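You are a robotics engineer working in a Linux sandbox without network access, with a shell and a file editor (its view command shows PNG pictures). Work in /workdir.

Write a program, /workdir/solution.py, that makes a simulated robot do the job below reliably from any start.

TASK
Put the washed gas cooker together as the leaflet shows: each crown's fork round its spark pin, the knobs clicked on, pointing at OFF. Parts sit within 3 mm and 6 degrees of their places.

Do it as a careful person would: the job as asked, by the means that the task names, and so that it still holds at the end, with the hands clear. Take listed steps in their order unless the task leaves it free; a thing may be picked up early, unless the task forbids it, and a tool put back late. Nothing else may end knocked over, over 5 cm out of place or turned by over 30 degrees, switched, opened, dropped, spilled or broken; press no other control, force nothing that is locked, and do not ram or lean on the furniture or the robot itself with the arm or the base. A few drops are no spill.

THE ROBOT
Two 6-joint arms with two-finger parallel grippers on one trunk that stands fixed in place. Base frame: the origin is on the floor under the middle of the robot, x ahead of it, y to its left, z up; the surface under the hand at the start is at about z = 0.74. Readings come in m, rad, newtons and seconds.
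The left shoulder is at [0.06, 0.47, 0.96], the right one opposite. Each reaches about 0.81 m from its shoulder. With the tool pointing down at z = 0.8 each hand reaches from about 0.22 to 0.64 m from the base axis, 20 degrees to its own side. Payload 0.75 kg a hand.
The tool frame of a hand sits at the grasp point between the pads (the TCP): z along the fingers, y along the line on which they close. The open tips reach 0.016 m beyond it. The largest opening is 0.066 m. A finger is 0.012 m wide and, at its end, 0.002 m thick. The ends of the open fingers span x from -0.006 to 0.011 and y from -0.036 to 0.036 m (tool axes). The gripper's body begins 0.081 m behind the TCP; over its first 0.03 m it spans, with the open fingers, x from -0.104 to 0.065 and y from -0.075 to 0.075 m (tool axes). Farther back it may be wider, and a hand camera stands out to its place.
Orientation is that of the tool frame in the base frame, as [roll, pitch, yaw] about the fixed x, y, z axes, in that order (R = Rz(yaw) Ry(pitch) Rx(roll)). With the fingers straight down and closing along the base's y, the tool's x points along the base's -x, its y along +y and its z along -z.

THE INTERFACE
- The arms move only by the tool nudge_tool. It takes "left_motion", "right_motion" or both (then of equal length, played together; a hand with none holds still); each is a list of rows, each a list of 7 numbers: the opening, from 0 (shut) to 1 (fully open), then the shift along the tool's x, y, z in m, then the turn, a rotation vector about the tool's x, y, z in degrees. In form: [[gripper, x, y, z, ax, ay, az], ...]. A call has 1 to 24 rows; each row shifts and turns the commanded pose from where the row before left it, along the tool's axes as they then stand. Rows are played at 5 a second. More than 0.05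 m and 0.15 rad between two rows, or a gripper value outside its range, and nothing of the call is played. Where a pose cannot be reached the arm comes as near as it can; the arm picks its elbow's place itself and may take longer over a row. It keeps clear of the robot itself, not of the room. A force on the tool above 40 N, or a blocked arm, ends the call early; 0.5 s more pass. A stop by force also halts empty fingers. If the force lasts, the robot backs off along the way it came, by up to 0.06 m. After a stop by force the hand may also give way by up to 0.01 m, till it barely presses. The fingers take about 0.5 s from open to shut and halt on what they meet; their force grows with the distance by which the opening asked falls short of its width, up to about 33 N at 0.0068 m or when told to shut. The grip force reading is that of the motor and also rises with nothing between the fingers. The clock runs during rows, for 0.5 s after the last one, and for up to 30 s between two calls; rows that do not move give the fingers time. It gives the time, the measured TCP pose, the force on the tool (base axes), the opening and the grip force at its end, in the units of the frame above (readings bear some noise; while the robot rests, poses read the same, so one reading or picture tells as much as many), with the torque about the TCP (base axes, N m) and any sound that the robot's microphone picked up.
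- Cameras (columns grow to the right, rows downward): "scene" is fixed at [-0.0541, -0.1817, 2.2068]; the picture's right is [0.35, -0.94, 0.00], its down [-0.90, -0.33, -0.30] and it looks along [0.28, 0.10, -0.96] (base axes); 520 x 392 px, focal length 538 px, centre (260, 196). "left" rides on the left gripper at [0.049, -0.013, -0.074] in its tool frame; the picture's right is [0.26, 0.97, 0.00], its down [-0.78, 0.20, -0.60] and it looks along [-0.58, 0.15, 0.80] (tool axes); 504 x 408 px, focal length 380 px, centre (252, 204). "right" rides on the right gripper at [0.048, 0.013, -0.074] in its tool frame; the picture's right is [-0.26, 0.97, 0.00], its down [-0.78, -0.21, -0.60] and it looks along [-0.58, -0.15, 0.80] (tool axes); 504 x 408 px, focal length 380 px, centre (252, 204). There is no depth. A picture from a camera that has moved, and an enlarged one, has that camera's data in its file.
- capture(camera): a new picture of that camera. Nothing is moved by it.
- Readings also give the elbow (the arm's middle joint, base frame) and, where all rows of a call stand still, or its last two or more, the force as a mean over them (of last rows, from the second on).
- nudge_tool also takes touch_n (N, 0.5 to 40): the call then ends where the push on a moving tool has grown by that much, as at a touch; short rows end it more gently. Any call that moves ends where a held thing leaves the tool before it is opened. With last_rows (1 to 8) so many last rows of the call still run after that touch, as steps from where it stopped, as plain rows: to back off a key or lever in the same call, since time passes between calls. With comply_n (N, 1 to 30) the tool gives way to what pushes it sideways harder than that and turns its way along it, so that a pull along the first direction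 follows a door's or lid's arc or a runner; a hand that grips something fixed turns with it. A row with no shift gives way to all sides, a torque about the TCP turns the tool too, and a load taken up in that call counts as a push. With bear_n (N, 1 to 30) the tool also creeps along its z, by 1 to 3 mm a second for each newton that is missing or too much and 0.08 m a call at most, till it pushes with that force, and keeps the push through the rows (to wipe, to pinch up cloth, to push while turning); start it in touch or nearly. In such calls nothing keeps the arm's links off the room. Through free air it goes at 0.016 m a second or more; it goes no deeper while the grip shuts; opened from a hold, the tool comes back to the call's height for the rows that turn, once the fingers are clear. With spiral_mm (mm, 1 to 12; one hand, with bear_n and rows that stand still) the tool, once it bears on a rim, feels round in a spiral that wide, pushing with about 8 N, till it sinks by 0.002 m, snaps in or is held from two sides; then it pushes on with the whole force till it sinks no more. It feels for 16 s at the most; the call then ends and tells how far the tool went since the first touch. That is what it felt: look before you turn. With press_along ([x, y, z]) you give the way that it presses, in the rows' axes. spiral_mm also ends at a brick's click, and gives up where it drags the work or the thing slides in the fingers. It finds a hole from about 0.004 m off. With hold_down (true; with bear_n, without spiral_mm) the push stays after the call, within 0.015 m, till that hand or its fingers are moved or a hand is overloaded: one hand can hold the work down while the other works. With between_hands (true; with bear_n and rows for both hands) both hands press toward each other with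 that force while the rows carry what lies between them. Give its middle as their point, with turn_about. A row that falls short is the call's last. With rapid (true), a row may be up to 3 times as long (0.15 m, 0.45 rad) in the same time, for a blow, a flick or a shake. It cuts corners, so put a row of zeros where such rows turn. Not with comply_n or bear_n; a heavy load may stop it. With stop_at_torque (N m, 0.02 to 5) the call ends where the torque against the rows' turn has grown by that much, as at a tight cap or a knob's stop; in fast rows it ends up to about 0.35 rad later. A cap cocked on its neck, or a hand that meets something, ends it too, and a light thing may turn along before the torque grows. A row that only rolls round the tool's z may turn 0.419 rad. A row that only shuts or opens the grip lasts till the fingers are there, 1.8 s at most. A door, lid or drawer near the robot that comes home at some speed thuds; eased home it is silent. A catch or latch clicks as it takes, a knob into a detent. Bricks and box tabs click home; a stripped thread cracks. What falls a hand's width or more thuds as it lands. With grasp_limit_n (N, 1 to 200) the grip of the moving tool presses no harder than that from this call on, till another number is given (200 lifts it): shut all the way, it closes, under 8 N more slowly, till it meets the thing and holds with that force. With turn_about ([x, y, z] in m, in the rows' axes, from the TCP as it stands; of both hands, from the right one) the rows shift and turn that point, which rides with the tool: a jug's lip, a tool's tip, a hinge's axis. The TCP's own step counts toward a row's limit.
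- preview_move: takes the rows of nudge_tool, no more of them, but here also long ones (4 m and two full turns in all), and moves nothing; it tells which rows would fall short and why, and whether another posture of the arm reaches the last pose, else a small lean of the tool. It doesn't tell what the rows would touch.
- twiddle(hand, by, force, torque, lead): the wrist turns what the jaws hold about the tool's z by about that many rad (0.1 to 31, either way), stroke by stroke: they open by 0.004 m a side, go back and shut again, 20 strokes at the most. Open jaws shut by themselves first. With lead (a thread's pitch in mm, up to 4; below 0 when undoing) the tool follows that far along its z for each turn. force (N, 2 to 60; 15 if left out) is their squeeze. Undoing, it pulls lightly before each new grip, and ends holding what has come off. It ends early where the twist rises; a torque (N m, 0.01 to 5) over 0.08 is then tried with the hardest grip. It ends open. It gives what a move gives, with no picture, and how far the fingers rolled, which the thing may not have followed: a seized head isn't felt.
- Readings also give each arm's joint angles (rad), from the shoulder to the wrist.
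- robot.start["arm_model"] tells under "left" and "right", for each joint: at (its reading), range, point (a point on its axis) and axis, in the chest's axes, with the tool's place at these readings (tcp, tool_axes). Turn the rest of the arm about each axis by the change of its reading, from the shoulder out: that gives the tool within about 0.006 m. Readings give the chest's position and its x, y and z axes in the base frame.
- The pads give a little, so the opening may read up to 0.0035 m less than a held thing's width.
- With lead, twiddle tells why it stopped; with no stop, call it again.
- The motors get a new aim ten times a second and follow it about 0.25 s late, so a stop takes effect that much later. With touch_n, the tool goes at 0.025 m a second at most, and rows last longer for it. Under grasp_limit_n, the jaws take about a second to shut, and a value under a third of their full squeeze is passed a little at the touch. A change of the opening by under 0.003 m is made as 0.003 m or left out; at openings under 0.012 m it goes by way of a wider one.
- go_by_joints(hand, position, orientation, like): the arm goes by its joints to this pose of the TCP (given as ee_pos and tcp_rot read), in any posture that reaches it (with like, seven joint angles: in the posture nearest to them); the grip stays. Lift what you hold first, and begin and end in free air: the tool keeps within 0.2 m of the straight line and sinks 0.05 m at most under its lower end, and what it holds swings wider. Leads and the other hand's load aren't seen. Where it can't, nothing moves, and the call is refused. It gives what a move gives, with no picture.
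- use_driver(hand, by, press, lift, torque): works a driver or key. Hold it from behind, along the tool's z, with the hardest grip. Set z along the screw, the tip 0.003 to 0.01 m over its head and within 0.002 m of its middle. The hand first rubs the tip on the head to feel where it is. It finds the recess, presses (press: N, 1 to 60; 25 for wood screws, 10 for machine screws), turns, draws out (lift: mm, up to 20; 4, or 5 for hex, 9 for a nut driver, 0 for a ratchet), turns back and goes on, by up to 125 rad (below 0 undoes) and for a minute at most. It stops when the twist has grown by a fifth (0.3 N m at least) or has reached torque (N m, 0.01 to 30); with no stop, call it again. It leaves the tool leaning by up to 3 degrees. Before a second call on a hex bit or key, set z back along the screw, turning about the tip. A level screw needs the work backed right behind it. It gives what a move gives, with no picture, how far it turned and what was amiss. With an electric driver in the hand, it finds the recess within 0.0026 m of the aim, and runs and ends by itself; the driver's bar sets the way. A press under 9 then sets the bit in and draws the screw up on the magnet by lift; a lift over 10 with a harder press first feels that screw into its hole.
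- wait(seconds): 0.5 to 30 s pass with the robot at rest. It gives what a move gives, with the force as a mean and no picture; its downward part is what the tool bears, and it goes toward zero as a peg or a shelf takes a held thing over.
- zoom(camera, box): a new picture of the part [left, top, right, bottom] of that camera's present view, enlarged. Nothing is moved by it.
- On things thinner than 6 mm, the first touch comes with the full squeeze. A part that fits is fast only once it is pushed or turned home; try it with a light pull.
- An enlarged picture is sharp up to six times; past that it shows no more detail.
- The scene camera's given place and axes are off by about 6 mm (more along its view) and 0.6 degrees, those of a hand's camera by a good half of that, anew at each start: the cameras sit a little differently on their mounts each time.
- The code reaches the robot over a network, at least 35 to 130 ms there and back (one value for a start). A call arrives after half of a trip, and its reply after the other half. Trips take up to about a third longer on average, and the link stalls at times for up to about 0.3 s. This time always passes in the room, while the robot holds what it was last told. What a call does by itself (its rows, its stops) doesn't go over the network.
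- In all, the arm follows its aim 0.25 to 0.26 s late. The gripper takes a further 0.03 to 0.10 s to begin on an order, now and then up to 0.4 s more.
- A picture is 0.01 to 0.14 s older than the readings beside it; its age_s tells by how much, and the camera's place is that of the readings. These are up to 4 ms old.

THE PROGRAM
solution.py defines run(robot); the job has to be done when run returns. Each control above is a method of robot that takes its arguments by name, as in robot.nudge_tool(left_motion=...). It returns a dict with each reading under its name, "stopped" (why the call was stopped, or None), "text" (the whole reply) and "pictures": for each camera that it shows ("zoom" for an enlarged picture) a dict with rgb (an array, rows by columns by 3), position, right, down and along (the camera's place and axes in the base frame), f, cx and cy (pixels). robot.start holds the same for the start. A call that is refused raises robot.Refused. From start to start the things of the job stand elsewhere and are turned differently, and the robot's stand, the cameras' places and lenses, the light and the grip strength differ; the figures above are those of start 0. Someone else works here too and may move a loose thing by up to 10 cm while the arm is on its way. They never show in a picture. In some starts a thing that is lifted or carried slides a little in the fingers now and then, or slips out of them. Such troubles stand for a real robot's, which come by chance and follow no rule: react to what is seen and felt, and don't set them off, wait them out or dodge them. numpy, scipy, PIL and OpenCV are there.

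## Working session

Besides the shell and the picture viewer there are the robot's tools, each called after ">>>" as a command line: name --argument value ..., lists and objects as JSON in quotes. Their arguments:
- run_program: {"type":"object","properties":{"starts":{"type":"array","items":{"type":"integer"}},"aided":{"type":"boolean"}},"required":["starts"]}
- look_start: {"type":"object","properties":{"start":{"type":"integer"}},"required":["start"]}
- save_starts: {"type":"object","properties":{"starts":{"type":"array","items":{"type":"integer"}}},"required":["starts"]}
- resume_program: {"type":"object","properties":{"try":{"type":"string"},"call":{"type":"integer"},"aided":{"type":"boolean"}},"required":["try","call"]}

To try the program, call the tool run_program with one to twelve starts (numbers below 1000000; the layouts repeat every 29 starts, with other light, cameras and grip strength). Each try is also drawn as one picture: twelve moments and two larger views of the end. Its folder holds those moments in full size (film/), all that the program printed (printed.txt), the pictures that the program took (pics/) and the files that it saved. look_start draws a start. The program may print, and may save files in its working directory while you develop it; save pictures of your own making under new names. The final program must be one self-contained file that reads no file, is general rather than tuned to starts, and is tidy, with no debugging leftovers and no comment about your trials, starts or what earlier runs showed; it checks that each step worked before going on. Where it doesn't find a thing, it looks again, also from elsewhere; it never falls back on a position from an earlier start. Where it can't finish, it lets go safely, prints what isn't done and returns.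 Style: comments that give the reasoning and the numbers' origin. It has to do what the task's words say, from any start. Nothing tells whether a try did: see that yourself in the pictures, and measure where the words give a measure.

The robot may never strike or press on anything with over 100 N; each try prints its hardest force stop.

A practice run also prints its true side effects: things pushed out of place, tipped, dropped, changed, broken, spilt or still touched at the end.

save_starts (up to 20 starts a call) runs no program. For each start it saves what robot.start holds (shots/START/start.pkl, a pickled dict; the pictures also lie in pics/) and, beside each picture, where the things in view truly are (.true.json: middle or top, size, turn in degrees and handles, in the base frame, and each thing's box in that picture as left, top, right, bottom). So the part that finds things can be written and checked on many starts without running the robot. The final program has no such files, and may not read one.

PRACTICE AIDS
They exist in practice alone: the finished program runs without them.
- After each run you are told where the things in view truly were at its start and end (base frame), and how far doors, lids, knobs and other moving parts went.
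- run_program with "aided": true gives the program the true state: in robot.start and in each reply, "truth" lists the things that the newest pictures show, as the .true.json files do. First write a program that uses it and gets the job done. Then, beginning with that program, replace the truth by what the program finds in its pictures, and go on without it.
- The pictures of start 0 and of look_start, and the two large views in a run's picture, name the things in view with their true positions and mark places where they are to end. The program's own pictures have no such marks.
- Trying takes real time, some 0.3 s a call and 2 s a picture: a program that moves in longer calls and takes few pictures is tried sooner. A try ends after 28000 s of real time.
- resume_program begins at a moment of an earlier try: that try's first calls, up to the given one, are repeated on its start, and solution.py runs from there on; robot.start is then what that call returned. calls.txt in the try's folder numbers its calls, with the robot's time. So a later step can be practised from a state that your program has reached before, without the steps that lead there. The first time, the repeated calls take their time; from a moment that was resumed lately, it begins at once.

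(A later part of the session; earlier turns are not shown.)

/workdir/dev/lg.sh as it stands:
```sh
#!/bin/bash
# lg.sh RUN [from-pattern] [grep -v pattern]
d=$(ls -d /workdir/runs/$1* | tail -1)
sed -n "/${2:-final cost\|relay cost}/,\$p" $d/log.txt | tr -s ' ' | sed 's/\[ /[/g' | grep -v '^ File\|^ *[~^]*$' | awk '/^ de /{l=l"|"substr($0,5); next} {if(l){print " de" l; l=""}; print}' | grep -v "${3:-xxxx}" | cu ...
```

View /workdir/dev/a.png

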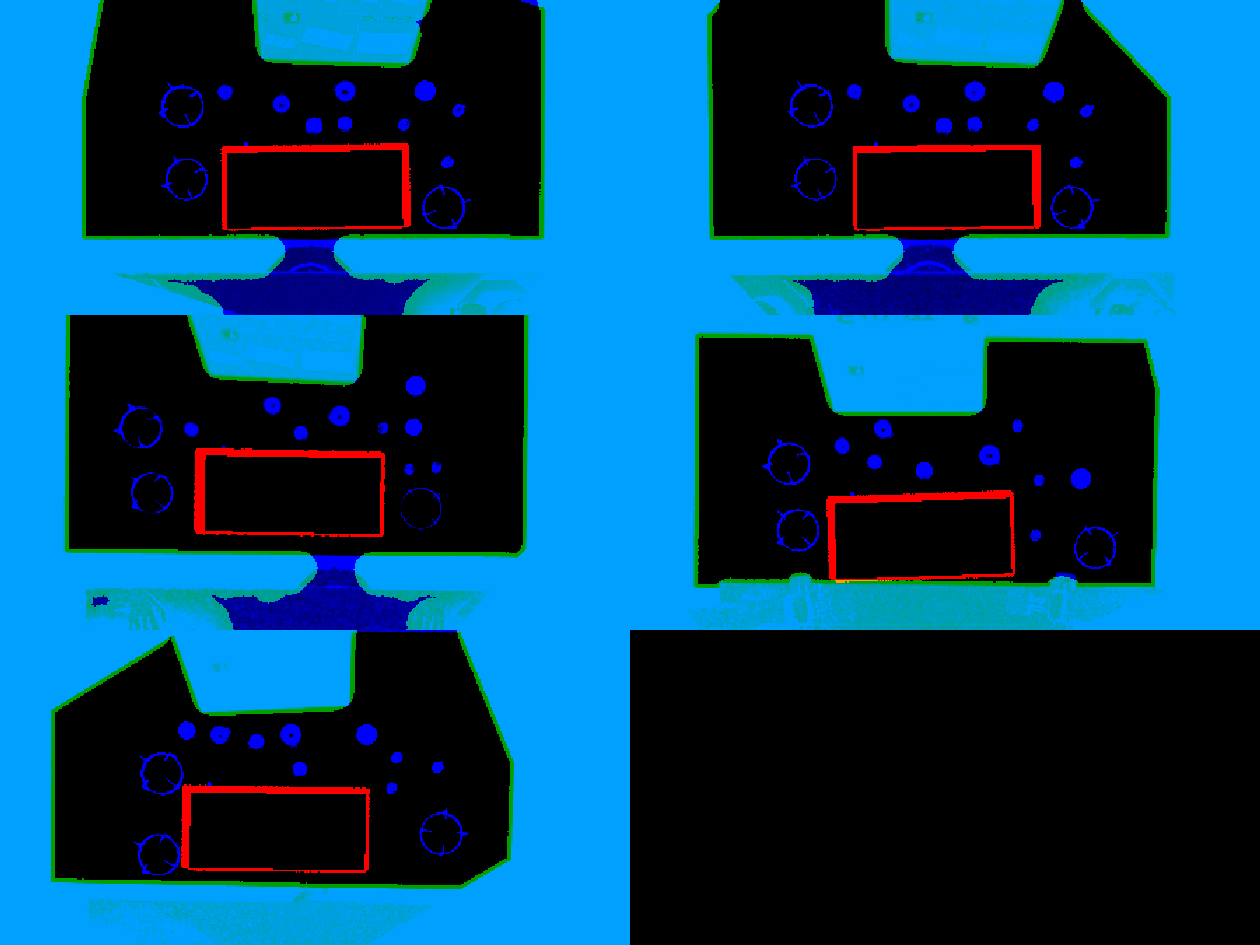

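```bash
cd /workdir/dev; ./lg.sh 036_start28 'medium cap' 'blob\|stir\|shoves' 200 | sed -n '1,400p' | awk '/^medium cap/{p=1} /^pot support/{p=0} p' | head -70; echo ======; ./lg.sh 036_start57 'medium cap' 'blob\|stir\|shoves' 200 | awk '/^medium cap/{p=1} /^pot support/{p=0} p' | head -70
```

```text
medium cap left relay cost 10.7 lean 43 grip 5 t=361
 [62/c260] find medium cap share 0.89 hits 71 [-1.4 -0.5 -1.7 -0.2 -0.2 -0. ]
 anew left False cost 10.7 lean 40 2.25
 de|[0.7 -0.9 23.6] f5 e|[3.2 -2.8 15.3] f5 |[3.4 -2.2 13.8] f3 |[2.9 -2.6 11.6] f3 |[1. -1.3 5.8] f4 |[-0.4 -1.1 3.1] f5 |[-0.5 -1.1 2.1] f4 |[-0.6 -1. 1.8] f4 |[-0.8 -1.2 1.8] f4 |[-0.9 -1.1 1.5] f4
 at grasp [-1.1 -1.3 -0. 0.2 0.4 0. ] tip [-1.3 -0.9 0.7] [-2.4 2.6 4.3]
 shove [33.5 -26.1 0.8] [-2.4 2.6 4.3]
 shove [24.3 -20. -1.2] [4.5 -2.9 3. ]
 shove [14.5 -13.4 -1.5] [10.5 -3.4 8.9]
 shove [1.1 -7.3 -8. ] [10. 0.2 12.6]
 shove [-8.5 -3.3 -14.5] [10.9 2.7 18.5]
 shove [-10.7 -3.8 -16.3] [11.7 5.3 21.5]
 opened [0. 0.7 -1.1]
 [63/c287] findT medium cap share 0.03 hits 1 [-3.9 -15.1 -0.6 -0.9 -2.3 -0. ]
TROUBLE medium cap it is not where it was
 opened [-0.3 -0.2 -0.7]
 [64/c295] seen medium cap share 0.98 hits 79 [-1.1 -1.5 0.3 -0. -0. 0. ]
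medium cap right relay cost 11.9 lean 43 grip 0 t=415
 [65/c299] find medium cap share 0.90 hits 72 [-2.1 2.7 -2.2 0.5 -0.4 -0. ]
 anew right False cost 11.9 lean 43 0.69
 de|[0.5 0.1 22.7] f4 e|[1.9 2. 16.9] f5 e|[2.7 2.3 11.9] f6 |[2.4 2.6 9.9] f5 |[1.4 1.4 4.6] f6 |[1.8 1. 3.6] f3 |[1.7 1. 3.3] f2 |[1.4 1.2 2.8] f3 |[1.3 1.2 2.5] f3 |[1.1 1. 2.1] f2 |[0.9 1. 1.8] f3
 at grasp [-1.8 0.6 0.2 0.5 0.2 0.2] tip [0.7 1.3 1.1] [-1.4 -1.5 4.8]
 width 49.6 51.0
 [66/c334] held medium cap share 0.84 hits 44 [-1.7 -1.7 1.2 0. 0.2 0. ]
 de|[0.3 -0.3 19.7] f2 e|[0.3 0.3 13. ] f3 |[0. 1.4 9.3] f2 |[-0.8 -0.1 4.1] f2 |[-1.4 -0.3 1.6] f4 |[-1.4 -0.3 1.5] f7 |[-1.2 -0.3 1.4] f12 
 opened [-0.7 0. 0.1]
 [67/c348] find medium cap share 0.78 hits 63 [0.8 1.3 -0.9 0.3 1.2 -0. ]
medium cap right final cost 0.0 lean 0 grip 0 t=531
 [68/c350] find medium cap share 0.99 hits 79 [-0.9 -0.8 -1. -0.4 0.7 -0. ]
 de|[-0.4 -0.9 20.7] f4 e|[0.5 0.1 13.5] f1 e|[1.1 1.4 9.5] f2 |[1.8 2.1 6.5] f1 |[1.1 2. 3.6] f3 |[0.4 1.6 -0.1] f3 e
 at grasp [-1.4 1.6 0.2 0.7 1.6 0.1] tip [0.4 1.6 -0.1] [-4.1 -2.9 3.4]
 width 49.6 51.0
 [69/c360] held medium cap share 0.90 hits 52 [0.1 -0.2 0.4 0.3 0.9 0. ]
 [70/c362] held medium cap share 0.85 hits 49 [0.1 -0. 0.1 0. -0.5 0. ]
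 [71/c362] cooker share 0.76 hits 56 [0. 0.1 0.4 0.3 0.1 0.2]
 de|[0.3 0.2 14.6] f4 e|[0.2 0.1 8.6] f2 e|[0.6 0.4 6. ] f0 
 [72/c367] held medium cap share 0.98 hits 56 [0. 0. 0.5 -2.4 -1.3 -0. ]
 [73/c367] cooker share 0.70 hits 46 [0.5 -0.1 -0.1 -0. -0.1 -0. ]
 hover [-0.4 0.4 14.4 -2.7 -2.1 -0.1]
 de|[0.1 -1.2 -1.3] f-2 w
 mouth [1.2 0.2 6.2 -1. -0.8 -0. ]
 [74/c373] held medium cap share 0.95 hits 55 [0.1 -0. -0.1 -0.9 -0.6 0. ]
 [75/c377] held medium cap share 0.95 hits 55 [0. -0. 0.1 -0. -0.1 -0. ]
 [76/c381] held medium cap share 0.93 hits 57 [0.1 -0.1 0.2 -0.4 -0.4 0. ]
 [77/c381] cooker share 0.76 hits 57 [-0.1 0. 0.7 0.3 0.1 0.2]
 de|[0.2 0.4 19.3] f-1 e|[0.1 0.4 18.7] f-2 e|[2.9 3.2 21.1] f0 |[4.1 4.6 19.5] f-0 |[3.6 4.6 17.6] f2 |[2. 3.3 12.5] f2 |[1.8 3.4 8.5] f0 
 [78/c390] held medium cap share 0.94 hits 58 [-0. -0. -0. -0. 0.1 -0. ]
 [79/c390] cooker share 0.68 hits 43 [0. -0.1 -0.1 -0. -0.1 0. ]
 hover [-3.5 1. 16.3 0.5 -0. -0.3]
 de|[1.2 3.4 8.8] f0 we|[0.3 1.4 6.1] f-0 w|[0.4 1.1 5.7] f0 |[0.5 0.9 3.2] f2 |[1. 1.5 2.9] f3 e|[0.2 0.5 0.7] f1 
 mouth [-0.5 0.2 8.2 -0.3 -0.9 -0.2]
 end [1.2 -0.1 1.3 -0.9 -1.2 -0.5]
 opened [0.1 -0.1 0.3]
 [80/c402] check medium cap share 0.96 hits 77 [-0.3 -0.1 -1.4 0.8 -0.7 -0. ]
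 [81/c402] cooker share 0.83 hits 120 [-1. -0. 0.7 0.2 -0.4 0.5]
 OFF SEAT [-0.2 -0.9 -0. -1.1 -1.5] 0.0
large cap right relay cost 3.9 lean 25 grip 0 t=604
 [82/c404] find large cap share 0.91 hits 73 [-4.7 4.9 -2.4 0.1 -0.8 -0. ]
 anew right False cost 3.8 lean 20 4.22
 de|[-0.5 -1.4 20.3] f4 e|[5.1 0.2 17.1] f3 |[5.8 0.4 16.4] f4 |[4.6 -0. 11.1] f3 |[2.4 0.2 4.8] f4 |[1.6 0.2 2.6] f3 |[1.3 -0.3 1. ] f3 |[1.4 -0.2 0.6] f4 
 at grasp [-1.7 -0.5 -0.1 0. 0.8 -0.1] tip [1.4 -0.2 0.6] [4. 0.9 3.6]
 width 57.7 59.0
 [83/c416] held large cap share 0.92 hits 58 [-1. -0.4 0.7 -0.2 -0.1 0. ]
 de|[-0.5 -0.2 21.7] f3 e|[-0.9 -0.8 13.1] f2 e|[0.6 2.1 9.5] f0 |[1.4 3.6 8. ] f3 |[0.5 2.1 3. ] f3 |[0.2 1.6 0.1] f2 |[0.1 1.6 0.1] f5 |[0.1 1.6 -0.3] f6 |[0.5 2.1 -0.4] f6 |[0.5 2.6 -0.3] f10 
 opened [0.5 -0.1 -0. ]
 [84/c432] find large cap share 0.88 hits 70 [0.4 -0.2 -0.4 0.4 -1.5 0. ]
large cap left final cost 0.0 lean 0 grip 0 t=470
 [85/c436] find large cap share 0.98 hits 71 [1.9 1.9 -0.5 0.1 0.3 -0. ]
 de|[0.2 -3.4 22. ] f4 we|[1.7 -3. 16.9] f3 |[1.8 -2.9 13.5] f3 |[0.8 -1.8 9. ] f2 |[1. -0.4 4.9] f2 |[-0.1 0.4 0.6] f1 
 at grasp [-0. 0.2 -0.5 0.4 1.5 -0. ] tip [-0.1 0.4 0.6] [-8. 12.2 1.1]
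 width 57.7 59.0
======
medium cap left relay cost 10.4 lean 43 grip 5 t=368
 [61/c288] find medium cap share 0.85 hits 68 [-1.7 -2.7 -1.7 -0.4 -0.4 0. ]
 anew left False cost 10.3 lean 40 2.05
 de|[-1.7 -0.1 18.7] f4 e|[2.1 -3. 14.6] f6 |[2.7 -3. 11.4] f5 |[2.2 -3.2 9.2] f4 |[1.9 -3.2 8.5] f4 w|[1.9 -3.1 8.3] f3 w|[1.6 -2.6 8. ] f6 |[1.7 -2.3 7.9] f5 |[1.7 -2.2 7.8] f4 |[1.8 -2.2 7.7] f6 |[
 at grasp [-5.2 1.5 -3.5 0.3 0.1 0. ] tip [1.5 -1.6 6. ] [-5.4 4.5 3.5]
TROUBLE medium cap the hand came down on something
 opened [8.4 8. 1.7]
 [62/c329] seen medium cap share 0.98 hits 79 [1.2 -1.5 0.2 -0. -0. 0. ]
medium cap right relay cost 14.8 lean 43 grip 1 t=428
 [63/c333] find medium cap share 0.81 hits 54 [-2.3 2.1 -2.7 -0.1 -0.4 0. ]
 anew right False cost 16.7 lean 43 0.44
medium cap right relay cost 16.7 lean 43 grip 0 t=491
 [64/c335] find medium cap share 0.90 hits 53 [0.6 0.5 -0.5 -0.2 0.2 0. ]
 de|[-1. 0.5 20.2] f5 e|[0.8 2.6 15.1] f6 we|[1.8 3.8 11.9] f6 w|[2.3 2.9 9.6] f5 |[2.4 1.7 6.2] f5 |[2.5 2.4 5.1] f3 e|[2.4 1.2 2.6] f5 e|[2. 1.1 2.4] f4 e|[1.7 0.7 2.2] f5 |[1.6 0.6 2.2] f5 |[1.5 0.
 at grasp [-1.9 -0.7 -1.3 -0.1 0.2 -0.6] tip [0.9 -0. 2.2] [4.4 4. 6.3]
 width 49.9 51.0
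 [65/c370] held medium cap share 0.93 hits 50 [-1.8 -3. 2.6 0.1 -0.1 0. ]
 de|[-0.5 -0.6 19.6] f3 e|[1.2 3.1 11.7] f2 |[0.9 2.5 10.3] f3 |[0.8 2.4 7.5] f3 |[0.1 0.8 2.6] f2 |[-0.1 0.2 1.4] f6 |[-0.1 0.2 1.3] f11 
 opened [-0.9 0.1 -0.1]
 [66/c384] find medium cap share 0.76 hits 60 [0.5 0.5 -1.2 0.1 0.9 -0. ]
medium cap right final cost 0.0 lean 0 grip 0 t=547
 [67/c386] find medium cap share 0.98 hits 79 [-0.3 -0.4 -1.4 -0.6 0.5 -0. ]
 de|[-0.2 -0.6 20.5] f3 e|[0.7 0.9 12.9] f1 e|[2.5 2.6 9. ] f1 |[2.1 2.5 6. ] f3 |[1.6 1.5 1.6] f3 e|[1.4 1.3 1.1] f3 e|[0.4 0.4 -0.5] f2 
 at grasp [-1. 0.4 0.6 0.7 1.7 0. ] tip [0.4 0.4 -0.5] [-3.4 -4.4 2.1]
 width 49.7 51.0
 [68/c397] held medium cap share 0.87 hits 51 [0.8 -0.2 0.5 0.6 0.9 0. ]
 [69/c399] held medium cap share 0.87 hits 51 [0.1 0.1 0.1 0.5 -0.8 0. ]
 [70/c399] cooker share 0.72 hits 40 [3.7 -1.7 0.3 0.1 -0.5 -0.5]
 de|[-0.9 -0.8 12. ] f1 e|[-1. 0. 6.9] f-0 e|[0.3 1. 7. ] f0 
 [71/c404] held medium cap share 0.88 hits 52 [-0. -0.1 -0. -0.3 0.2 -0. ]
 [72/c404] cooker share 0.76 hits 44 [3.4 -1.8 0.5 0.2 -0.6 -0.5]
 hover [-0.6 -0. 14.5 -0.4 0. -0. ]
 de|[0.2 0.6 7. ] f0 e|[0.4 0.7 5.8] f1 e|[1.8 2.1 5.1] f-0 e|[1.9 2.3 5. ] f2 e|[2.1 2.4 4.9] f1 e|[0.2 0.9 3. ] f3 |[-0.3 0.5 2.4] f2 
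 mouth [-0.4 -0.4 9.9 -0.6 -0.2 0.1]
 sink [0.6 -1.7 1.7 -1.2 -0.8 0.1] [1.8 2.2 2.9]
 end [0.6 -1.7 1.7 -1.2 -0.8 0.1]
 opened [0.1 -0. -0.2]
 [73/c417] check medium cap share 0.95 hits 69 [-0.2 2.5 -2.9 3.4 0.1 0. ]
 [74/c417] cooker share 0.82 hits 119 [2.8 -1.3 1.3 0.3 -0.4 -0.5]
 OFF SEAT [0.2 -0.3 -1.1 1. -2.2] 0.0
large cap right relay cost 3.8 lean 25 grip 0 t=583
 [75/c419] find large cap share 0.91 hits 73 [-3.1 -0.5 -2.1 -0.1 -1. -0. ]
 anew right False cost 3.8 lean 20 4.07
 de|[2.9 -0.8 24.7] f3 e|[3.3 -0.6 16.7] f3 e|[3.7 -0.4 12.6] f3 |[3.9 -1. 9.8] f3 w|[4. 0.4 8.6] f4 |[0.3 -0.1 1. ] f3 |[0.4 -0. 1. ] f5 |[0.2 -0. -0.2] f4 
 at grasp [-0.4 -0.1 0.3 0. 1. 0. ] tip [0.2 -0. -0.2] [-18.9 -5.8 3.8]
 width 57.8 59.0
 [76/c431] held large cap share 0.93 hits 58 [-1.6 -0.7 0.3 -0.7 -0.2 0. ]
 de|[-0.6 -2.2 19.6] f3 e|[-0. -1.2 10.4] f0 |[0.3 -1.3 7.2] f-1 |[0.3 -0.8 5.6] f1 |[-0.8 -3.2 0.4] f2 |[-0.2 -1.4 0.2] f4 |[-0.4 -1.7 -0.3] f4 |[-0.3 -1.7 -0.3] f6 |[-0.4 -1.8 -0.3] f8 |[-0.6 -1.8 -
 opened [-0.5 -0.9 -0. ]
 [77/c447] find large cap share 0.89 hits 62 [0.3 -1.2 -0.4 0.5 -1.6 -0. ]
large cap left final cost 0.0 lean 0 grip 0 t=481
 [78/c451] find large cap share 0.98 hits 79 [1.7 1.9 -0.5 0. -0.1 -0. ]
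 de|[2.1 -2.3 21.8] f4 e|[2.3 -2.5 17.1] f3 |[2.1 -1.9 12.7] f1 |[1.6 -1. 9.9] f4 |[1.5 -0.3 6.5] f2 |[1. 0.2 2.9] f3 |[0.6 1.3 -0.8] f4 
 at grasp [0.4 1.3 0.8 0.4 1.6 -0.1] tip [0.6 1.3 -0.8] [-5.1 8.1 3.6]
 width 57.8 59.0
 [79/c462] held large cap share 0.89 hits 51 [0.1 -0.5 0.6 -0.9 -0.7 0. ]
 [80/c464] held large cap share 0.88 hits 51 [0. -0. 0.1 -0.3 -0.6 0. ]
 [81/c464] cooker share 0.40 hits 27 [4.1 -0.5 0.5 -0.3 -0.9 -0.1]
 de|[-3. 2.4 9.7] f1 e|[1.8 -1.4 8.6] f-0 
 [82/c468] held large cap share 0.85 hits 49 [-0. -0. -0.1 -0.1 0.3 -0. ]
 [83/c468] cooker share 0.42 hits 28 [3.5 0.3 -0.2 0.4 -1.1 -0.5]
 hover [-0.2 -3. 17.5 0.5 -0.5 -0.4]
 de|[2.9 -1.1 9.9] f-0 w|[3.1 -1.3 5.9] f-0 we|[3. -1.3 5.7] f2 we|[3.1 -1.7 5.4] f2 e|[1.5 -1.3 4.1] f2 e|[-0.1 0. 2.4] f3 e|[-0.3 0.2 2.1] f3 e|[-0.4 0.2 1.9] f2 e
 mouth [0.1 0.5 9.3 1.5 -0.9 -0.4]
 end [-1.9 1.9 1.9 2. -1.1 -0.8]
 opened [-0. -0. 0.1]
 [84/c484] check large cap share 0.95 hits 69 [1. -0.4 -0.3 -3.4 -1.3 -0. ]
 [85/c484] cooker share 0.43 hits 73 [2.8 -1.4 -0.5 0.3 -1.1 -0.6]
 OFF SEAT [-1.6 -2.3 1. 0.2 -3.1] 0.0
 [86/c486] check large cap share 0.96 hits 77 [0. 3.8 -0.5 0.8 0.9 -0. ]
```

```bash
cd /workdir/dev; cat src/35_arm.py
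```

```text
# ---------------------------------------------------------------- arms

# Link sizes and joint ranges as robot.start["arm_model"] gives them. The last
# three axes meet in the wrist, so the joints follow from a pose in closed form.
UPPER_ARM = np.array([0.06, 0.0, 0.30])
FOREARM, HAND = 0.30, 0.1998
JOINT_LOW = np.array([-3.05, -1.81, 0.25, -3.05, -1.83, -3.05])
JOINT_HIGH = np.array([3.05, 1.22, 3.10, 3.05, 2.19, 3.05])
# Planned poses leave room for corrections, and keep the wrist from lying straight, where it flips.
EASY_LOW = np.array([-2.9, -1.6, 0.2, -1.7, 0.22, -2.9])
EASY_HIGH = np.array([2.9, 1.205, 3.0, 1.7, 2.1, 2.9])
# Straight, the arm spans 0.606 m from shoulder to wrist.
STRETCH = 0.598
# Under the arm's weight the joints rest this far below their commands. Against its
# friction, a rising shoulder stays behind by SHOULDER_LAG more.
SAG = np.array([0, 1.0, 0.4, 0, 0, 0]) * DEG
SHOULDER_LAG = 2.3 * DEG
# N m per radian, from the force readings against the joints' lag behind their commands.
STIFFNESS = np.array([43, 265, 227, 10, 37, 10])
# The front edge and the top of the deck that carries both arms.
DECK_FRONT, DECK_TOP = 0.18, 0.835
# Folded inward over the deck, where it hides none of the table.
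PARKED = np.array([1.45, -0.45, 1.95, 0.0, 1.64, 0.0])


class Arm:
    """One arm. `reading` and `command` are in the terms of the motors' readings;
    `pose` is where the fingers really are, by the calibration in `errors`."""

    def __init__(self, robot, side):
        self.robot, self.side = robot, side
        self.sign = 1 if side == "right" else -1
        self.shoulder = (np.array(robot.start["chest position"])
                         + robot.start["arm_model"][side]["point"][1])
        self.errors = np.zeros(len(ARM_ERRORS))
        self.grip, self.heard = 1.0, ""
        self._take(robot.start)
        self.command = self.reading
        # The camera's pose in the hand: as stated, and as it turns out to be.
        self.nominal_mount = inv(self.reading) @ View(robot.start["pictures"][side]).given
        self.mount = self.nominal_mount

    def _take(self, reply):
        self.reply = reply
        self.heard += str(reply.get("heard", ""))
        axes = Rotation.from_euler("xyz", reply[self.side + "_tcp_rot"]).as_matrix()
        self.reading = frame(reply[self.side + "_ee_pos"], axes)
        self.width = reply[self.side + "_width"]
        self.force = np.array(reply[self.side + "_contact_force"])

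    def forward(self, q):
        axes = rot_z(self.sign * q[0]) @ rot_y(q[1])
        elbow = self.shoulder + axes @ UPPER_ARM
        axes = axes @ rot_y(q[2])
        wrist = elbow + FOREARM * axes[:, 2]
        axes = axes @ rot_z(self.sign * q[3]) @ rot_y(q[4]) @ rot_z(self.sign * q[5])
        return frame(wrist + HAND * axes[:, 2], axes)

    def joints(self, pose):
        """Joint angles for a pose; beyond its reach the arm is stretched toward it."""
        w = pose[:3, 3] - HAND * pose[:3, 2] - self.shoulder
        upper, crank = norm(UPPER_ARM), np.arctan2(UPPER_ARM[0], UPPER_ARM[2])
        cos = np.clip((w @ w - upper ** 2 - FOREARM ** 2) / (2 * upper * FOREARM), -1, 1)
        bend, azimuth = np.arccos(cos), np.arctan2(w[1], w[0])
        raised = (np.arctan2(np.hypot(w[0], w[1]), w[2]) - crank
                  - np.arctan2(FOREARM * np.sin(bend), upper + FOREARM * cos))
        r = (rot_z(azimuth) @ rot_y(raised + bend + crank)).T @ pose[:3, :3]
        return np.array([self.sign * azimuth, raised, bend + crank,
                         self.sign * np.arctan2(r[1, 2], r[0, 2]),
                         np.arccos(np.clip(r[2, 2], -1, 1)),
                         self.sign * np.arctan2(r[2, 1], -r[2, 0])])

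    def stretch(self, poses):
        """How far the wrist is from the shoulder."""
        return np.linalg.norm(poses[..., :3, 3] - HAND * poses[..., :3, 2] - self.shoulder, axis=-1)

    def strain(self, pose):
        """0 for a pose that is easy to hold, more near the arm's limits, infinite beyond them."""
        stretch, q = self.stretch(pose), self.joints(pose) - self.errors[:6]
        if stretch > STRETCH or np.any(q < EASY_LOW) or np.any(q > EASY_HIGH):
            return np.inf
        return (max(0, (stretch - 0.55) / 0.035) ** 2 + max(0, (q[1] - 1.1) / 0.06) ** 2
                + max(0, (0.5 - q[4]) / 0.2) ** 2 + (q[3] / 1.2) ** 2 + 0.2 * (q[5] / 2) ** 2)

    @staticmethod
    def _joint_errors(q, errors):
        """Fixed offsets, and a give of the wrist that grows as the hand leans out."""
        return errors[:6] + errors[6] * np.sin(q[1] + q[2] + q[4]) * np.eye(6)[4]

    def actual(self, reading, errors=None):
        errors = self.errors if errors is None else errors
        q = self.joints(reading)
        pose = self.forward(q + self._joint_errors(q, errors)) @ from_twist(errors[7:13])
        return shifted(pose, errors[13:])

    def as_read(self, pose):
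        """The reading at which the fingers really are at `pose`."""
        q = self.joints(shifted(pose, -self.errors[13:]) @ inv(from_twist(self.errors[7:13])))
        return self.forward(np.clip(q - self._joint_errors(q, self.errors), JOINT_LOW, JOINT_HIGH))

    @property
    def pose(self):
        return self.actual(self.reading)

    def settle(self):
        """Command the hand to stay where it has got to. This takes the load off it,
        and after a call that left the command unknown, makes it known again."""
        self.command = self.forward(np.clip(self.joints(self.reading) - SAG, JOINT_LOW, JOINT_HIGH))
        try:
            self._take(self.robot.go_by_joints(
                hand=self.side, position=self.command[:3, 3].tolist(), like=self.reply[self.side + "_joint angles"],
                orientation=Rotation.from_matrix(self.command[:3, :3]).as_euler("xyz").tolist()))
        except self.robot.Refused:
            say('   REFUSED settle', _tb.format_exc()[-200:])  #DBG
            self.command = self.reading

    def play(self, commands, **options):
        """Play commanded poses, in rows of the allowed length. Returns why it stopped early, or None."""
        commands = collections.deque(commands)
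        while commands:
            rows = []
            while commands and len(rows) < 24:
                step = to_twist(inv(self.command) @ commands[0])
                count = int(max(norm(step[:3]) / 0.045, norm(step[3:]) / 0.14)) + 1
                step = step / count
                self.command = self.command @ from_twist(step)
                rows.append([float(v) for v in (self.grip, *step[:3], *step[3:] / DEG)])
                if count == 1:
                    commands.popleft()
            self._take(self.robot.nudge_tool(**{self.side + "_motion": rows}, **options))
            keep('lag', self.side, self.joints(self.command), self.joints(self.reading), self.force, self.reply[self.side + '_moment'], bool(options or self.reply['stopped']))  #DBG
            stopped = self.reply["stopped"]
            if stopped or options or "out of reach" in self.reply["text"]:
                self.settle()
            if stopped:
                return stopped
        return None

    def move(self, commands):
        stopped = self.play(commands)
        if stopped:
            raise Trouble(f"the {self.side} arm stopped: {stopped}")

    def path(self, goal, step):
        """Poses that lead to a goal by turning all joints evenly."""
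        a, b = self.joints(self.reading), self.joints(self.as_read(goal))
        coarse = [self.forward(a + (b - a) * share) for share in np.linspace(0, 1, 11)]
        moves = [to_twist(inv(p) @ q) for p, q in zip(coarse, coarse[1:])]
        count = int(10 * max(max(norm(m[:3]) / step, norm(m[3:]) / 0.13) for m in moves)) + 1
        return [self.actual(self.forward(a + (b - a) * k / count)) for k in range(count + 1)]

    def follow(self, poses):
        """Take the fingers through some poses, leading the shoulder wherever it rises."""
        commands, last, lead = [], self.joints(self.reading)[1], 0.0
        before = self.joints(self.reading), self.joints(self.command)  #DBG
        for pose in poses:
            q = self.joints(self.as_read(pose))
            if abs(q[1] - last) > 0.1 * DEG:
                last, lead = q[1], SHOULDER_LAG * (q[1] < last)
            commands.append(self.forward(np.clip(q - SAG - lead * np.eye(6)[1], JOINT_LOW, JOINT_HIGH)))
        self.move(commands)
        keep('follow', self.side, before, np.array([self.joints(c) for c in commands]), self.joints(self.reading), (self.pose - poses[-1])[:3, 3])  #DBG

    def steer(self, goal, point=TIP):
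        """Move the command by what the hand still lacks to its `goal`, turning about `point`.

        The command thus keeps its lead over the hand, which friction demands."""
        # An almost straight arm no longer follows, so the hand rather leans out by a few degrees.
        place = apply(goal, point)
        lean = frame(place) @ from_twist(np.r_[0, 0, 0, unit(np.cross(place - self.shoulder, UP)) * DEG]) @ frame(-place)
        for degree in range(8):
            if self.stretch(goal) > STRETCH:
                goal = lean @ goal
                say('    lean out')  #DBG
        pose, aim = self.pose, self.actual(self.command)
        axes = goal[:3, :3] @ pose[:3, :3].T @ aim[:3, :3]
        place += apply(aim, point) - apply(pose, point)
        target = self.as_read(frame(place - axes @ point, axes))
        count = int(norm(target[:3, 3] - self.command[:3, 3]) / (12 * MM)) + 1
        self.move([blend(self.command, target, (k + 1) / count) for k in range(count)])

    def slopes(self, point):
        """How `point` (in the hand) moves with each joint."""
        q, here = self.joints(self.reading), apply(self.pose, point)
        return np.array([apply(self.actual(self.forward(q + 1e-4 * axis)), point) - here for axis in np.eye(6)]).T / 1e-4

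    def turn_joints(self, turns):
        self.move([self.forward(np.clip(self.joints(self.command) + turns, JOINT_LOW, JOINT_HIGH))])

    def push(self, point, force):
        """Press down with `force` more. A command that merely went down would also press outward."""
        self.turn_joints(-force * self.slopes(point)[2] / STIFFNESS)

    def level_turns(self, point, shift):
        """Turns of waist, elbow and wrist that shift `point`; the shoulder has too much friction to reverse."""
        turns = np.zeros(6)
        turns[::2] = np.linalg.lstsq(self.slopes(point)[:, ::2], shift, 0.05)[0]
        return turns

    def stir(self, point, radius, down):
        """Take `point` once round a level circle and back to its middle, while the shoulder lets it `down`."""
        middle, fall, commands = self.joints(self.command), down / -self.slopes(point)[2, 1], []
        for k in range(1, 13):
            turns = self.level_turns(point, (k < 12) * radius * rot_z(k * 30 * DEG)[:, 0])
            turns[1] = fall * min(1, k / 6)
            commands.append(self.forward(np.clip(middle + turns, JOINT_LOW, JOINT_HIGH)))
        self.move(commands)

    def descend(self, point, goal, end, tolerance):
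        """Let `point` (in the hand) down toward the place `goal`, until it is `end` over it
        or bears on something. Returns how high over the goal it has got.

        Reversing the shoulder takes 2 cm of command, so it only ever goes down. Waist
        and elbow follow closely; they aim so that the shoulder's arc passes through the goal."""
        free, last = 4.0, np.inf
        for step in range(30):
            here, slopes = apply(self.pose, point), self.slopes(point)
            height = here[2] - goal[2]
            turns = np.linalg.solve(slopes[:, :3], goal - here + UP * min(height, 0))
            outward = slopes[:, 2] - slopes[:, 1] * slopes[2, 2] / slopes[2, 1]
            due = abs(turns) * (norm(slopes[:, 0]), 0, norm(outward)) > tolerance
            say(f'    de {(here - goal) / MM} f{self.force[2]:.0f} {"w" * int(due[0])}{"e" * int(due[2])}')  #DBG
            # The upward force read while it still sinks is friction; 5 N on top of that is a touch.
            if step and last - height > MM:
                free = max(free, min(self.force[2], 9.0))
            elif self.force[2] > free + 5:
                break
            # Friction alone keeps it within 6 mm of the commanded arc; farther off, it pushes on something.
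            lag = slopes @ (self.joints(self.command) + SAG - self.joints(self.reading))
            if step and norm(lag - slopes[:, 1] * lag[2] / slopes[2, 1]) > 9 * MM:
                say('    WOUND', (self.joints(self.command) + SAG - self.joints(self.reading)) / DEG, self.force)  #DBG
                break
            # It waits 6 mm short of the goal until the aim is good.
            waiting = due.any() and step < 16 and height > 2 * MM
            if height < end + 0.7 * MM and not waiting:
                break
            turns *= 0.9 * due
            down = np.clip(height - (max(end, 6 * MM) if waiting else end), 0, 4 * MM)
            turns[1] = max(0, (down + slopes[2, 2] * turns[2]) / -slopes[2, 1])
            self.turn_joints(np.r_[turns, 0, 0, 0])
            last = height
        return apply(self.pose, point)[2] - goal[2]

    def hull(self, opening):
        """Points over the hand's underside, closest together near the fingertips."""
        fingers = finger_points(np.vstack([FINGER_SKIN, FINGER_HEEL]), opening)
        return np.vstack([*fingers, HAND_BODY, apply(self.mount, CAMERA_BOX)])

    def picture(self):
        return View(self.robot.capture(camera=self.side)["pictures"][self.side])

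    def look(self):
        return self.prepared(self.picture())

    def prepared(self, view):
        """A view from this hand, with its camera put right and the fingers masked out."""
        view.reading = view.given @ inv(self.nominal_mount)
        view.camera = self.mount
        for shape in (FINGER_BLADE, FINGER_ROOT):
            for points in finger_points(shape, self.width):
                view.hide(points)
        view.camera = self.actual(view.reading) @ self.mount
        return view

        self.grip = float(np.clip(opening / FULL_OPENING, 0, 1))
        self.play([self.command] * 3)


# What is unknown about an arm, as standard deviations: the six joint offsets (the
# wrist's make up most of the stated 2 to 6 degrees), the wrist's give, and what
# is left over at the fingers and at the shoulder.
ARM_ERRORS = np.r_[np.array([0.7, 0.7, 0.7, 3, 3, 3, 0.5]) * DEG,
                   [1 * MM] * 3, [0.3 * DEG] * 3, [1.5 * MM] * 3]
```

```bash
cd /workdir/dev; for r in 036_start13 036_start42; do grep -n "relay cost\|final cost\|anew" ../runs/$r/log.txt | awk '{c=$0; sub(/.*cost /,"",c); if (c+0>6) print}' ; grep -B3 -A4 " shove \[" ../runs/$r/log.txt | tr -s ' ' | cut -c1-160; done; ./lg.sh 036_start13 '^knob' 'blob\|stir\|press' 260 | grep -B8 -A8 TROUBLE
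```

```text
67:medium crown left relay cost 12.2 lean 43 grip 2 t=149
69:  anew left False cost 11.6 lean 43 0.37
130:large crown right relay cost 9.1 lean 43 grip 0 t=236
132:  anew right False cost 9.0 lean 43 2.99
214:small cap left relay cost 20.8 lean 38 grip 5 t=346
225:  anew left False cost 20.3 lean 43 7.47
235:small cap left relay cost 20.3 lean 43 grip 4 t=354
276:small cap left relay cost 16.7 lean 43 grip 0 t=399
384:large cap right relay cost 7.7 lean 40 grip 0 t=534
386:  anew right False cost 7.6 lean 40 1.06
 de [ 0.4 -1.5 2.9] f2 
 de [ 0.2 -1.4 2.9] f2 
 at grasp [-3.1 0.2 -1.1 0.3 0.5 -0. ] tip [ 0.2 -1.4 2.8] [-1.8 0.9 1.9]
 shove [18.5 -6.4 1.7] [-1.8 0.9 1.9]
 shove [ 6.5 -3. -0.4] [-3.7 2. 2.1]
 shove [ 0.6 -1. -1.4] [-14.1 6.8 5.1]
 shove [ 0.6 -1. -1.4] [-14.1 6.8 5.1]
 shove [ 0.6 -1. -1.4] [-14.1 6.8 5.1]
 shove [ 0.6 -1. -1.4] [-14.1 6.8 5.1]
 opened [-0.1 0.8 -0.6]
 [54/c272] find small cap share 0.98 hits 39 [-2.2 8.3 -4.5 -0.2 -0.1 -0. ]
small cap left relay cost 16.7 lean 43 grip 0 t=399
 [55/c274] find small cap share 0.89 hits 71 [ 0.8 -0.8 0.1 -0.3 -0.5 -0. ]
67:medium crown left relay cost 12.4 lean 45 grip 2 t=146
69:  anew left False cost 11.7 lean 43 3.01
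128:large crown right relay cost 9.4 lean 43 grip 0 t=227
130:  anew right False cost 9.0 lean 43 3.54
198:small cap left relay cost 40.8 lean 48 grip 1 t=332
203:  anew left False cost 63.9 lean 43 10.98
207:small cap left relay cost 63.9 lean 43 grip 5 t=340
233:small cap left relay cost 37.3 lean 45 grip 0 t=375
342:large cap right relay cost 7.8 lean 43 grip 0 t=507
344:  anew right False cost 7.5 lean 40 1.62
 de [-0. -1.3 1.4] f9 
 de [-0. -1.3 1.4] f11 
 at grasp [-1.9 -0. -0.2 0.6 0. -0.8] tip [-0. -1.3 1.4] [ 4.9 1. 11.3]
 shove [16.2 -9.8 2.3] [ 4.9 1. 11.3]
 shove [ 8.9 -7.1 2.3] [-5. 7.6 15.3]
 shove [-2.3 -2.3 -0.4] [-9.2 12.7 17.5]
 shove [-2.9 -2. -0.6] [-5.3 8.4 11.4]
 shove [-3.2 -1.9 -0.4] [ 5.5 4.8 11.8]
 shove [-2.7 -1.1 -1. ] [2.2 4.2 9.7]
 opened [-0.3 -0.4 0.1]
 [52/c254] find small cap share 0.92 hits 56 [ 3.6 5.7 -4.2 -0.2 -0.3 -0. ]
 shoves l 4 8.8 35.6 [620.0, -9.0]
small cap left relay cost 37.3 lean 45 grip 0 t=375
 de|[-0.6 -1.1 18.5] f4 e|[-0.1 0.5 10.5] f2 |[0.1 0.5 8.9] f4 |[-0.3 0.3 6.2] f4 |[-1.6 -2. 1.6] f4 |[-1.8 -2.1 1.1] f7 |[-1.7 -1.8 1. ] f15 
 opened [-0.1 0.2 0.1]
 [123/c601] find knob share 0.67 hits 119 [-0.2 -0.1 -0.7 0.7 1.1 0.5]
knob left final cost 0.0 lean 0 grip 0 t=787
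 [124/c605] find knob share 0.74 hits 132 [-3.1 -0. 1.6 -0.2 0.1 -1.3]
 de|[0.4 0.4 19.8] f2 e|[1.6 -3.6 16.1] f3 e|[2.2 -4.9 11.9] f4 |[2.4 -5.5 10. ] f4 e|[1.1 -3.1 5.2] f3 |[1. -3.1 2.7] f4 e|[-0.6 -0.2 -1.2] f3 
 at grasp [-0.5 -0.5 1.3 0.6 0.9 0.3] tip [-0.6 -0.2 -1.2] [3.5 -7.1 3.3]
 width 21.6 11.4
TROUBLE knob the fingers did not close on it
 opened [-0.7 0.5 0.2]
 [125/c636] seen knob share 0.78 hits 150 [-0.1 -0.4 0.5 1.4 0.4 -87.8]
knob left final cost 0.7 lean 0 grip 0 t=854
 [126/c641] find knob share 0.67 hits 121 [-0.6 0.2 1.6 -0.4 -0.8 -1.2]
 anew left True cost 0.7 lean 0 1.51
 de|[0.5 -1. 24.3] f1 e|[1.4 -3.4 22.7] f4 e|[3.3 -6.1 17.3] f4 |[3.9 -6.8 16. ] f3 e|[3.2 -4.1 13.2] f3 |[3.3 -3.8 10.6] f3 w|[2.7 -2.1 5.1] f3 w|[1.4 -2.2 4.4] f4 |[0.4 0. -0.6] f2 
 at grasp [0.3 -0.5 0.5 -0.3 -1. 0.5] tip [0.4 0. -0.6] [-5.1 12.1 2.3]
 width 10.9 11.4
```

```bash
cd /workdir/dev; cat src/32_parts.py; cat src/30_things.py
```

```text
class Grip:
    """A way to take a part; sizes are given in mm. The fingers open by `spare` more than `width`,
    and close with their tips `height` over its foot and `back` from its axis. Leaning, their edge
    dips at its rear end, so they go up and ahead by `lift` times the lean's sine.
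    A grip with a `cost` is the less sure one; a `makeshift` is good for fetching but not for seating.
    With no width, the shut fingers come down `aside` of the part, to shove it."""

    def __init__(self, width, height, lift=0.0, back=0.0, aside=0.0, spare=18.0, headings=None, cost=0.0, makeshift=False):
        self.width, self.height, self.lift, self.back, self.aside = np.array([width, height, lift, back, aside]) * MM
        self.opening = min(FULL_OPENING, self.width + spare * MM) if width else 0.0
        self.headings, self.cost, self.makeshift = headings, cost, makeshift

    def pose(self, heading, lean):
        """The hand's pose in the part's frame."""
        axes, lift = hand_axes(heading, lean), self.lift * np.sin(lean)
        return frame(rot_z(heading) @ (lift - self.back, self.aside, self.height + lift) - axes @ TIP, axes)


def shoves(radius, height):
    """Ways to shove a round part, from its side or from more behind; the shut tips reach 4 mm from their middle."""
    return [Grip(0, height, lift=2.5, back=(radius + 7) * np.cos(angle), aside=(radius + 7) * np.sin(angle))
            for angle in np.array([-85, -72, -60, -45, 45, 60, 72, 85]) * DEG]


class Part:
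    """A loose part. Its frame lies at the middle of its foot, with x along the fork
    or the knob's mark. The first `round_solids` of its solids look alike at any yaw.

    period     the yaw after which it repeats itself, 0 if it is round
    rise       the height of its foot over the cooker's top when it is seated
    sink       how far it goes down from first meeting its seat until it is home
    foot       the radius that it stands on
    easy_lean  the hand's lean up to which it is seated without trouble
    plain      the share of its outline that must fit for it to count as seen
    askew      how far it may sit rolled or turned between the pads
    peek       how far beyond its seat it is first held, for the camera to see that seat
    slack      the yaw from its seat that is accepted: 6 degrees less the measuring error
    """
    size, period, round_solids, easy_lean, shoves = None, 2 * np.pi, 1, 30 * DEG, ()
    plain, askew, peek, slack = 0.4, 3 * DEG, 0.0, 4.5 * DEG

    def __init__(self):
        self.pose, self.last_seen, self.home = None, None, None
        self.measured, self.seated, self.troubles, self.shunned = False, False, 0, []
        self.outline = solid_outline(self.solids)
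        self.hulls = [hull for solid in self.solids for hull in solid.hulls()]
        self.corners = np.vstack(self.hulls)
        self.radius, self.height = np.hypot(*self.corners[:, :2].T).max(), self.corners[:, 2].max()
        self.name = f"{self.size} {self.kind}" if self.size else self.kind

    def lose(self):
        if self.pose is not None:
            self.last_seen, self.pose, self.measured, self.seated = self.pose[:3, 3], None, False, False

    def posts(self):
        """Upright cylinders (x, y, radius, top) that enclose the part."""
        return np.array([[*self.pose[:2, 3], self.radius, apply(self.pose, self.corners)[:, 2].max()]])

    def in_the_way(self, points):
        """Whether points of the hand (last axis but one) would meet the part where they should not."""
        return np.zeros(points.shape[:-2], bool)

    def locate(self, view, guess, reach, spread, trusted=False):
        """Find the part, at any yaw, within `reach` of a guessed pose. A `trusted` guess
        keeps its yaw unless the part has been moved or plainly shows another."""
        scale = view.scale(guess)
        blur = max(1.0, round(0.7 * MM * scale))
        centred = solid_outline(self.solids[:self.round_solids])
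        guesses = grid(guess, reach, blur / scale)
        pose = guesses[view.match(centred, guesses, blur).argmax()]
        pose = view.fit(centred, pose, spread, reaches=(4, 3, 2)).pose
        if self.period:
            keys = solid_outline(self.solids[self.round_solids:], self.solids[:self.round_solids])
            turns = np.arange(0, self.period, 3 * DEG)
            # A few points of a mostly hidden fork match well by chance, so their number counts too.
            scores = np.array([view.match(keys, [each], blur)[0] * np.sqrt(len(keys(inv(each)[:3] @ view.camera[:, 3])[0]))
                               for each in (pose @ level(yaw=turn) for turn in turns)])
            # A plain fork scores about 2; where it is hidden or faint, lettering can score 1 more than it.
            if trusted and norm((pose - guess)[:2, 3]) < 12 * MM:
                scores += 1.3 * np.exp(-0.5 * (wrap(turns, self.period) / (15 * DEG)) ** 2)
            pose = pose @ level(yaw=turns[np.argmax(scores)])
        return view.fit(self.outline, self.right_way_round(view, pose), spread)

    def right_way_round(self, view, pose):
        return pose

    def sits_on(self, seat):
        """Once down, a part is held within 1 mm; caught on a rim it is 4 mm aside or up, or tilts by 7 degrees or more."""
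        off = inv(seat) @ self.pose
        say('  OFF SEAT', T6(off)[:5], self.turn_from(seat, self.pose) / DEG)  #DBG
        return (norm(off[:2, 3]) < 2.7 * MM and abs(off[2, 3]) < 3.5 * MM and tilt_of(off) < 4.5 * DEG
                and abs(self.turn_from(seat, self.pose)) < self.slack)

    def turn_from(self, a, b):
        """The least yaw that takes the part from one pose to looking as in another."""
        return wrap(yaw_of(b) - yaw_of(a), self.period) if self.period else 0.0


class Crown(Part):
    kind, round_solids = "crown", 2
    # Round the pin the fork has under 6 degrees of play; beside it, it would be over 15 off.
    slack = 9 * DEG
    # It has nearly the colour of the cooker's top.
    plain = 0.3
    # Its 9 mm spigot goes into the socket.
    sink, rise = 9 * MM, 7.6 * MM

    def __init__(self, size):
        radius, hole = {"small": (21, 5.8), "medium": (25, 7.3), "large": (29, 8.8)}[size]
        self.size, self.foot = size, BORE[size]
        self.solids = [Drum(radius - 0.45, 14, 21, radius - 8.2, crease=True), Drum(radius, 9, 14, hole, crease=True),
                       Block((radius - 1, 4.2, 9), (radius + 11, 7.2, 14), 0.5, step=1.2),
                       Block((radius - 1, -7.2, 9), (radius + 11, -4.2, 14), 0.5, step=1.2)]
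        # Along its whole wall, which leaves room to slide; or else higher up, at worst just over the fork.
        self.grips = [Grip(2 * radius, 6, lift=3), Grip(2 * radius, 11, cost=1),
                      Grip(2 * radius, 15.5, lift=5, cost=4, makeshift=True)]
        self.shoves = shoves(radius, 10)
        super().__init__()

    def posts(self):
        body, fork = self.solids[1].radius, apply(self.pose, (self.radius - 6 * MM, 0, 14 * MM))
        return np.array([[*self.pose[:2, 3], body, super().posts()[0, 3]], [*fork[:2], 9.5 * MM, fork[2]]])

    def in_the_way(self, points):
        x, y, z = np.moveaxis(points, -1, 0)
        return ((x > 0) & (x < self.radius + 2 * MM) & (abs(y) < 8.5 * MM) & (z < 15 * MM)).any(-1)


class Cap(Part):
    kind, period = "cap", 0
    # Its spigot goes into the recess in the crown's top.
    sink, rise = 7.5 * MM, 21.1 * MM

    def __init__(self, size):
        radius = {"small": 21.5, "medium": 25.5, "large": 29.5}[size]
        self.size, self.foot = size, (radius - 9.5) * MM
        self.solids = [Drum(radius, 6.5, 11, bevel=0.7)]
        self.grips = [Grip(2 * radius, 3.5, lift=2.5), Grip(2 * radius, 3.5, lift=2.5, spare=8, cost=2, makeshift=True)]
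        self.shoves = shoves(radius, 4.5)
        super().__init__()


class Support(Part):
    kind, period, foot, easy_lean, askew = "pot support", np.pi / 2, 60 * MM, 25 * DEG, 0.5 * DEG
    # Its ring goes round the dish, with the prongs on the diagonals as in the leaflet.
    sink, rise = DISH_HEIGHT, 1 * MM
    solids = [Drum(59.6, 0, 11, 54.8, 0.3, crease=True),
              *(Block(low, (64, 2.25, 45), 1.1, yaw * DEG, 3.7, crease=True) for yaw in (45, 135, 225, 315)
                for low in ((55.5, -2.25, 1), (34.2, -2.25, 39)))]
    # By the inner end of the nearest prong, as close to its middle as can be.
    grips = [Grip(4.5, 32, back=42, headings=(45, 135, 225, 315))]


class Knob(Part):
    kind, foot, easy_lean, peek = "knob", 16 * MM, 15 * DEG, 18 * MM
    sink, rise = 13 * MM, 2.5 * MM
    solids = [Drum(16, 0, 12, bevel=0.7, crease=True), Block((-15.2, -5.7, 12), (15.2, 5.7, 25.5), 2.3, step=1.5),
              Block((2.3, -1.25, 25.5), (13.4, 1.25, 25.9), step=1.0)]
    # By its ridge, just over the disc, which then bears the push onto the stem; or else by the disc.
    grips = [Grip(11.4, 14, lift=3, headings=(0, 180)), Grip(32, 3.5, lift=2.5, cost=0.5, makeshift=True)]
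    shoves, clicked = shoves(16, 5), False

    def sits_on(self, seat):
        """A knob that has clicked is on its stem, so it only has to be still there and point at OFF."""
        say('  OFF SEAT', T6(inv(seat) @ self.pose))  #DBG
        return self.clicked and norm((self.pose - seat)[:3, 3]) < 8 * MM and abs(self.turn_from(seat, self.pose)) < self.slack

    def right_way_round(self, view, pose):
        mark = line((4 * MM, 0, 26 * MM), (12 * MM, 0, 26 * MM), 9)[0]
        return max((pose, pose @ level(yaw=np.pi)), key=lambda each: view.brightness(apply(each, mark)))


# ---------------------------------------------------------------- the things

# All sizes were measured in pictures from several sides.
FULL_OPENING = 66 * MM
# A finger: its inner face narrows to a 10 mm edge, 16.5 mm beyond the TCP.
TIP = np.array([2.9, 0, 16.5]) * MM
FINGER = np.array([[7.8, 0, 16.5], [-2.0, 0, 16.5], [-18.6, 4.5, -30],
                   [7.8, 2.1, 16.5], [17.2, 22.2, -30]]) * MM
FINGER_BLADE = np.vstack([FINGER, np.array([[-18.6, 22.2, -30], [17.2, 4.5, -30]]) * MM])
# A box round the root of a finger, which hides much when the fingers are near each other.
FINGER_ROOT = np.array([[x, y, z] for x in (-24, 21) for y in (3, 27) for z in (-27, -60)]) * MM
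FINGER_SKIN = np.array([FINGER_BLADE[tip] + (FINGER_BLADE[root] - FINGER_BLADE[tip]) * back / 46.5
                        for tip, root in ((0, 6), (1, 2), (3, 4), (1, 5)) for back in (0, 3, 7, 12, 19, 27, 36, 46.5)])
# Its heel bulges out toward the camera.
FINGER_HEEL = np.array([(x, y, z) for x, z in ((26, -36), (30, -44), (24, -53), (-22, -40), (-24, -50)) for y in (5, 25)]) * MM
# The fingers' rails, the box that sticks out opposite the camera, and the camera in its own frame.
HAND_BODY = np.array([(x, y, z) for xs, ys in (((-22, 22), range(-75, 76, 25)), ((-104, -80, -55), (-24, 0, 24)))
                      for x in xs for y in ys for z in (-81, -111)]) * MM
CAMERA_BOX = np.array(list(itertools.product((-9, 9), (-9, 9), (0, -12)))) * MM

# The cooker's frame lies on its top under the middle burner; x points from the
# knobs to the burners, which is also the way to OFF and to the spark pins.
COOKER_HEIGHT = 58 * MM
COOKER_FRONT, COOKER_BACK, COOKER_SIDE, COOKER_BEVEL = -130.7 * MM, 85 * MM, 250.5 * MM, 4 * MM
COOKER_BOX = np.array(list(itertools.product((COOKER_FRONT, COOKER_BACK), (-COOKER_SIDE, COOKER_SIDE), (-COOKER_HEIGHT, 0))))
BURNERS = (166.7 * MM, 0.0, -166.7 * MM)
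DISH_FOOT, DISH_TOP, DISH_HEIGHT = 54.15 * MM, 50.5 * MM, 5.75 * MM
SOCKET_HEIGHT = 15.6 * MM
STEM_X, STEM_RADIUS, STEM_HEIGHT = -105.1 * MM, 2.9 * MM, 13 * MM
SIZES = ("small", "medium", "large")
SOCKET = dict(zip(SIZES, np.array([15.7, 17.3, 18.8]) * MM))
BORE = dict(zip(SIZES, np.array([8.7, 10.25, 11.8]) * MM))
PIN_X = dict(zip(SIZES, np.array([27.2, 31.3, 35.4]) * MM))
PIN_HEIGHT = 29 * MM
# The gas inlet sticks out at the back: x, y, radius and top of a cylinder round it.
INLET = (95 * MM, 190 * MM, 15 * MM, -15 * MM)


def finger_points(points, opening):
    return [(points + [0, opening / 2, 0]) * [1, side, 1] for side in (1, -1)]


def finger_outline(opening):
    edges = []
    for near, far, root, outer, outer_root in finger_points(FINGER, opening):
        edges += [line(near + 0.1 * (far - near), far + 0.1 * (near - far), 10),
                  line(far + 0.03 * (root - far), far + 0.8 * (root - far), 24),
                  line(outer + 0.03 * (outer_root - outer), outer + 0.55 * (outer_root - outer), 24)]
    return lambda eye: joined(edges)


def socket_edges(y, size, eye):
    return [circle((0, y, SOCKET_HEIGHT), SOCKET[size], 36),
            circle((0, y, SOCKET_HEIGHT), BORE[size], 24),
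            circle((0, y, DISH_HEIGHT), SOCKET[size], 36, eye, 0.25)]


def cooker_outline(sizes):
    """`sizes` names each burner's socket, or holds None where it is unknown or covered."""
    def outline(eye):
        edges = []
        for y, size in zip(BURNERS, sizes):
            edges += [circle((0, y, 0), DISH_FOOT, 90, eye, 0.25, (DISH_FOOT - DISH_TOP) / DISH_HEIGHT),
                      circle((0, y, DISH_HEIGHT), DISH_TOP, 90),
                      circle((STEM_X, y, STEM_HEIGHT), STEM_RADIUS, 16)]
            edges += rod((STEM_X, y, 2 * MM), (STEM_X, y, STEM_HEIGHT - MM), STEM_RADIUS, 8, eye)
            edges += socket_edges(y, size, eye) if size else []
        # The top's rounded edges are sharp only where they stand against the table.
        b = COOKER_BEVEL
        corners = np.array([(COOKER_BACK - b, COOKER_SIDE - b, -b), (COOKER_BACK - b, b - COOKER_SIDE, -b),
                            (COOKER_FRONT + b, b - COOKER_SIDE, -b), (COOKER_FRONT + b, COOKER_SIDE - b, -b)])
        for start, end in zip(corners, np.roll(corners, -1, 0)):
            out = np.cross(UP, unit(end - start))
            if (eye - start) @ out < 0:
                sides = rod(start, end, b, int(norm(end - start) / (5 * MM)), eye)
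                edges.append(max(sides, key=lambda side: side[0][0] @ out))
        return joined(edges)
    return outline
```

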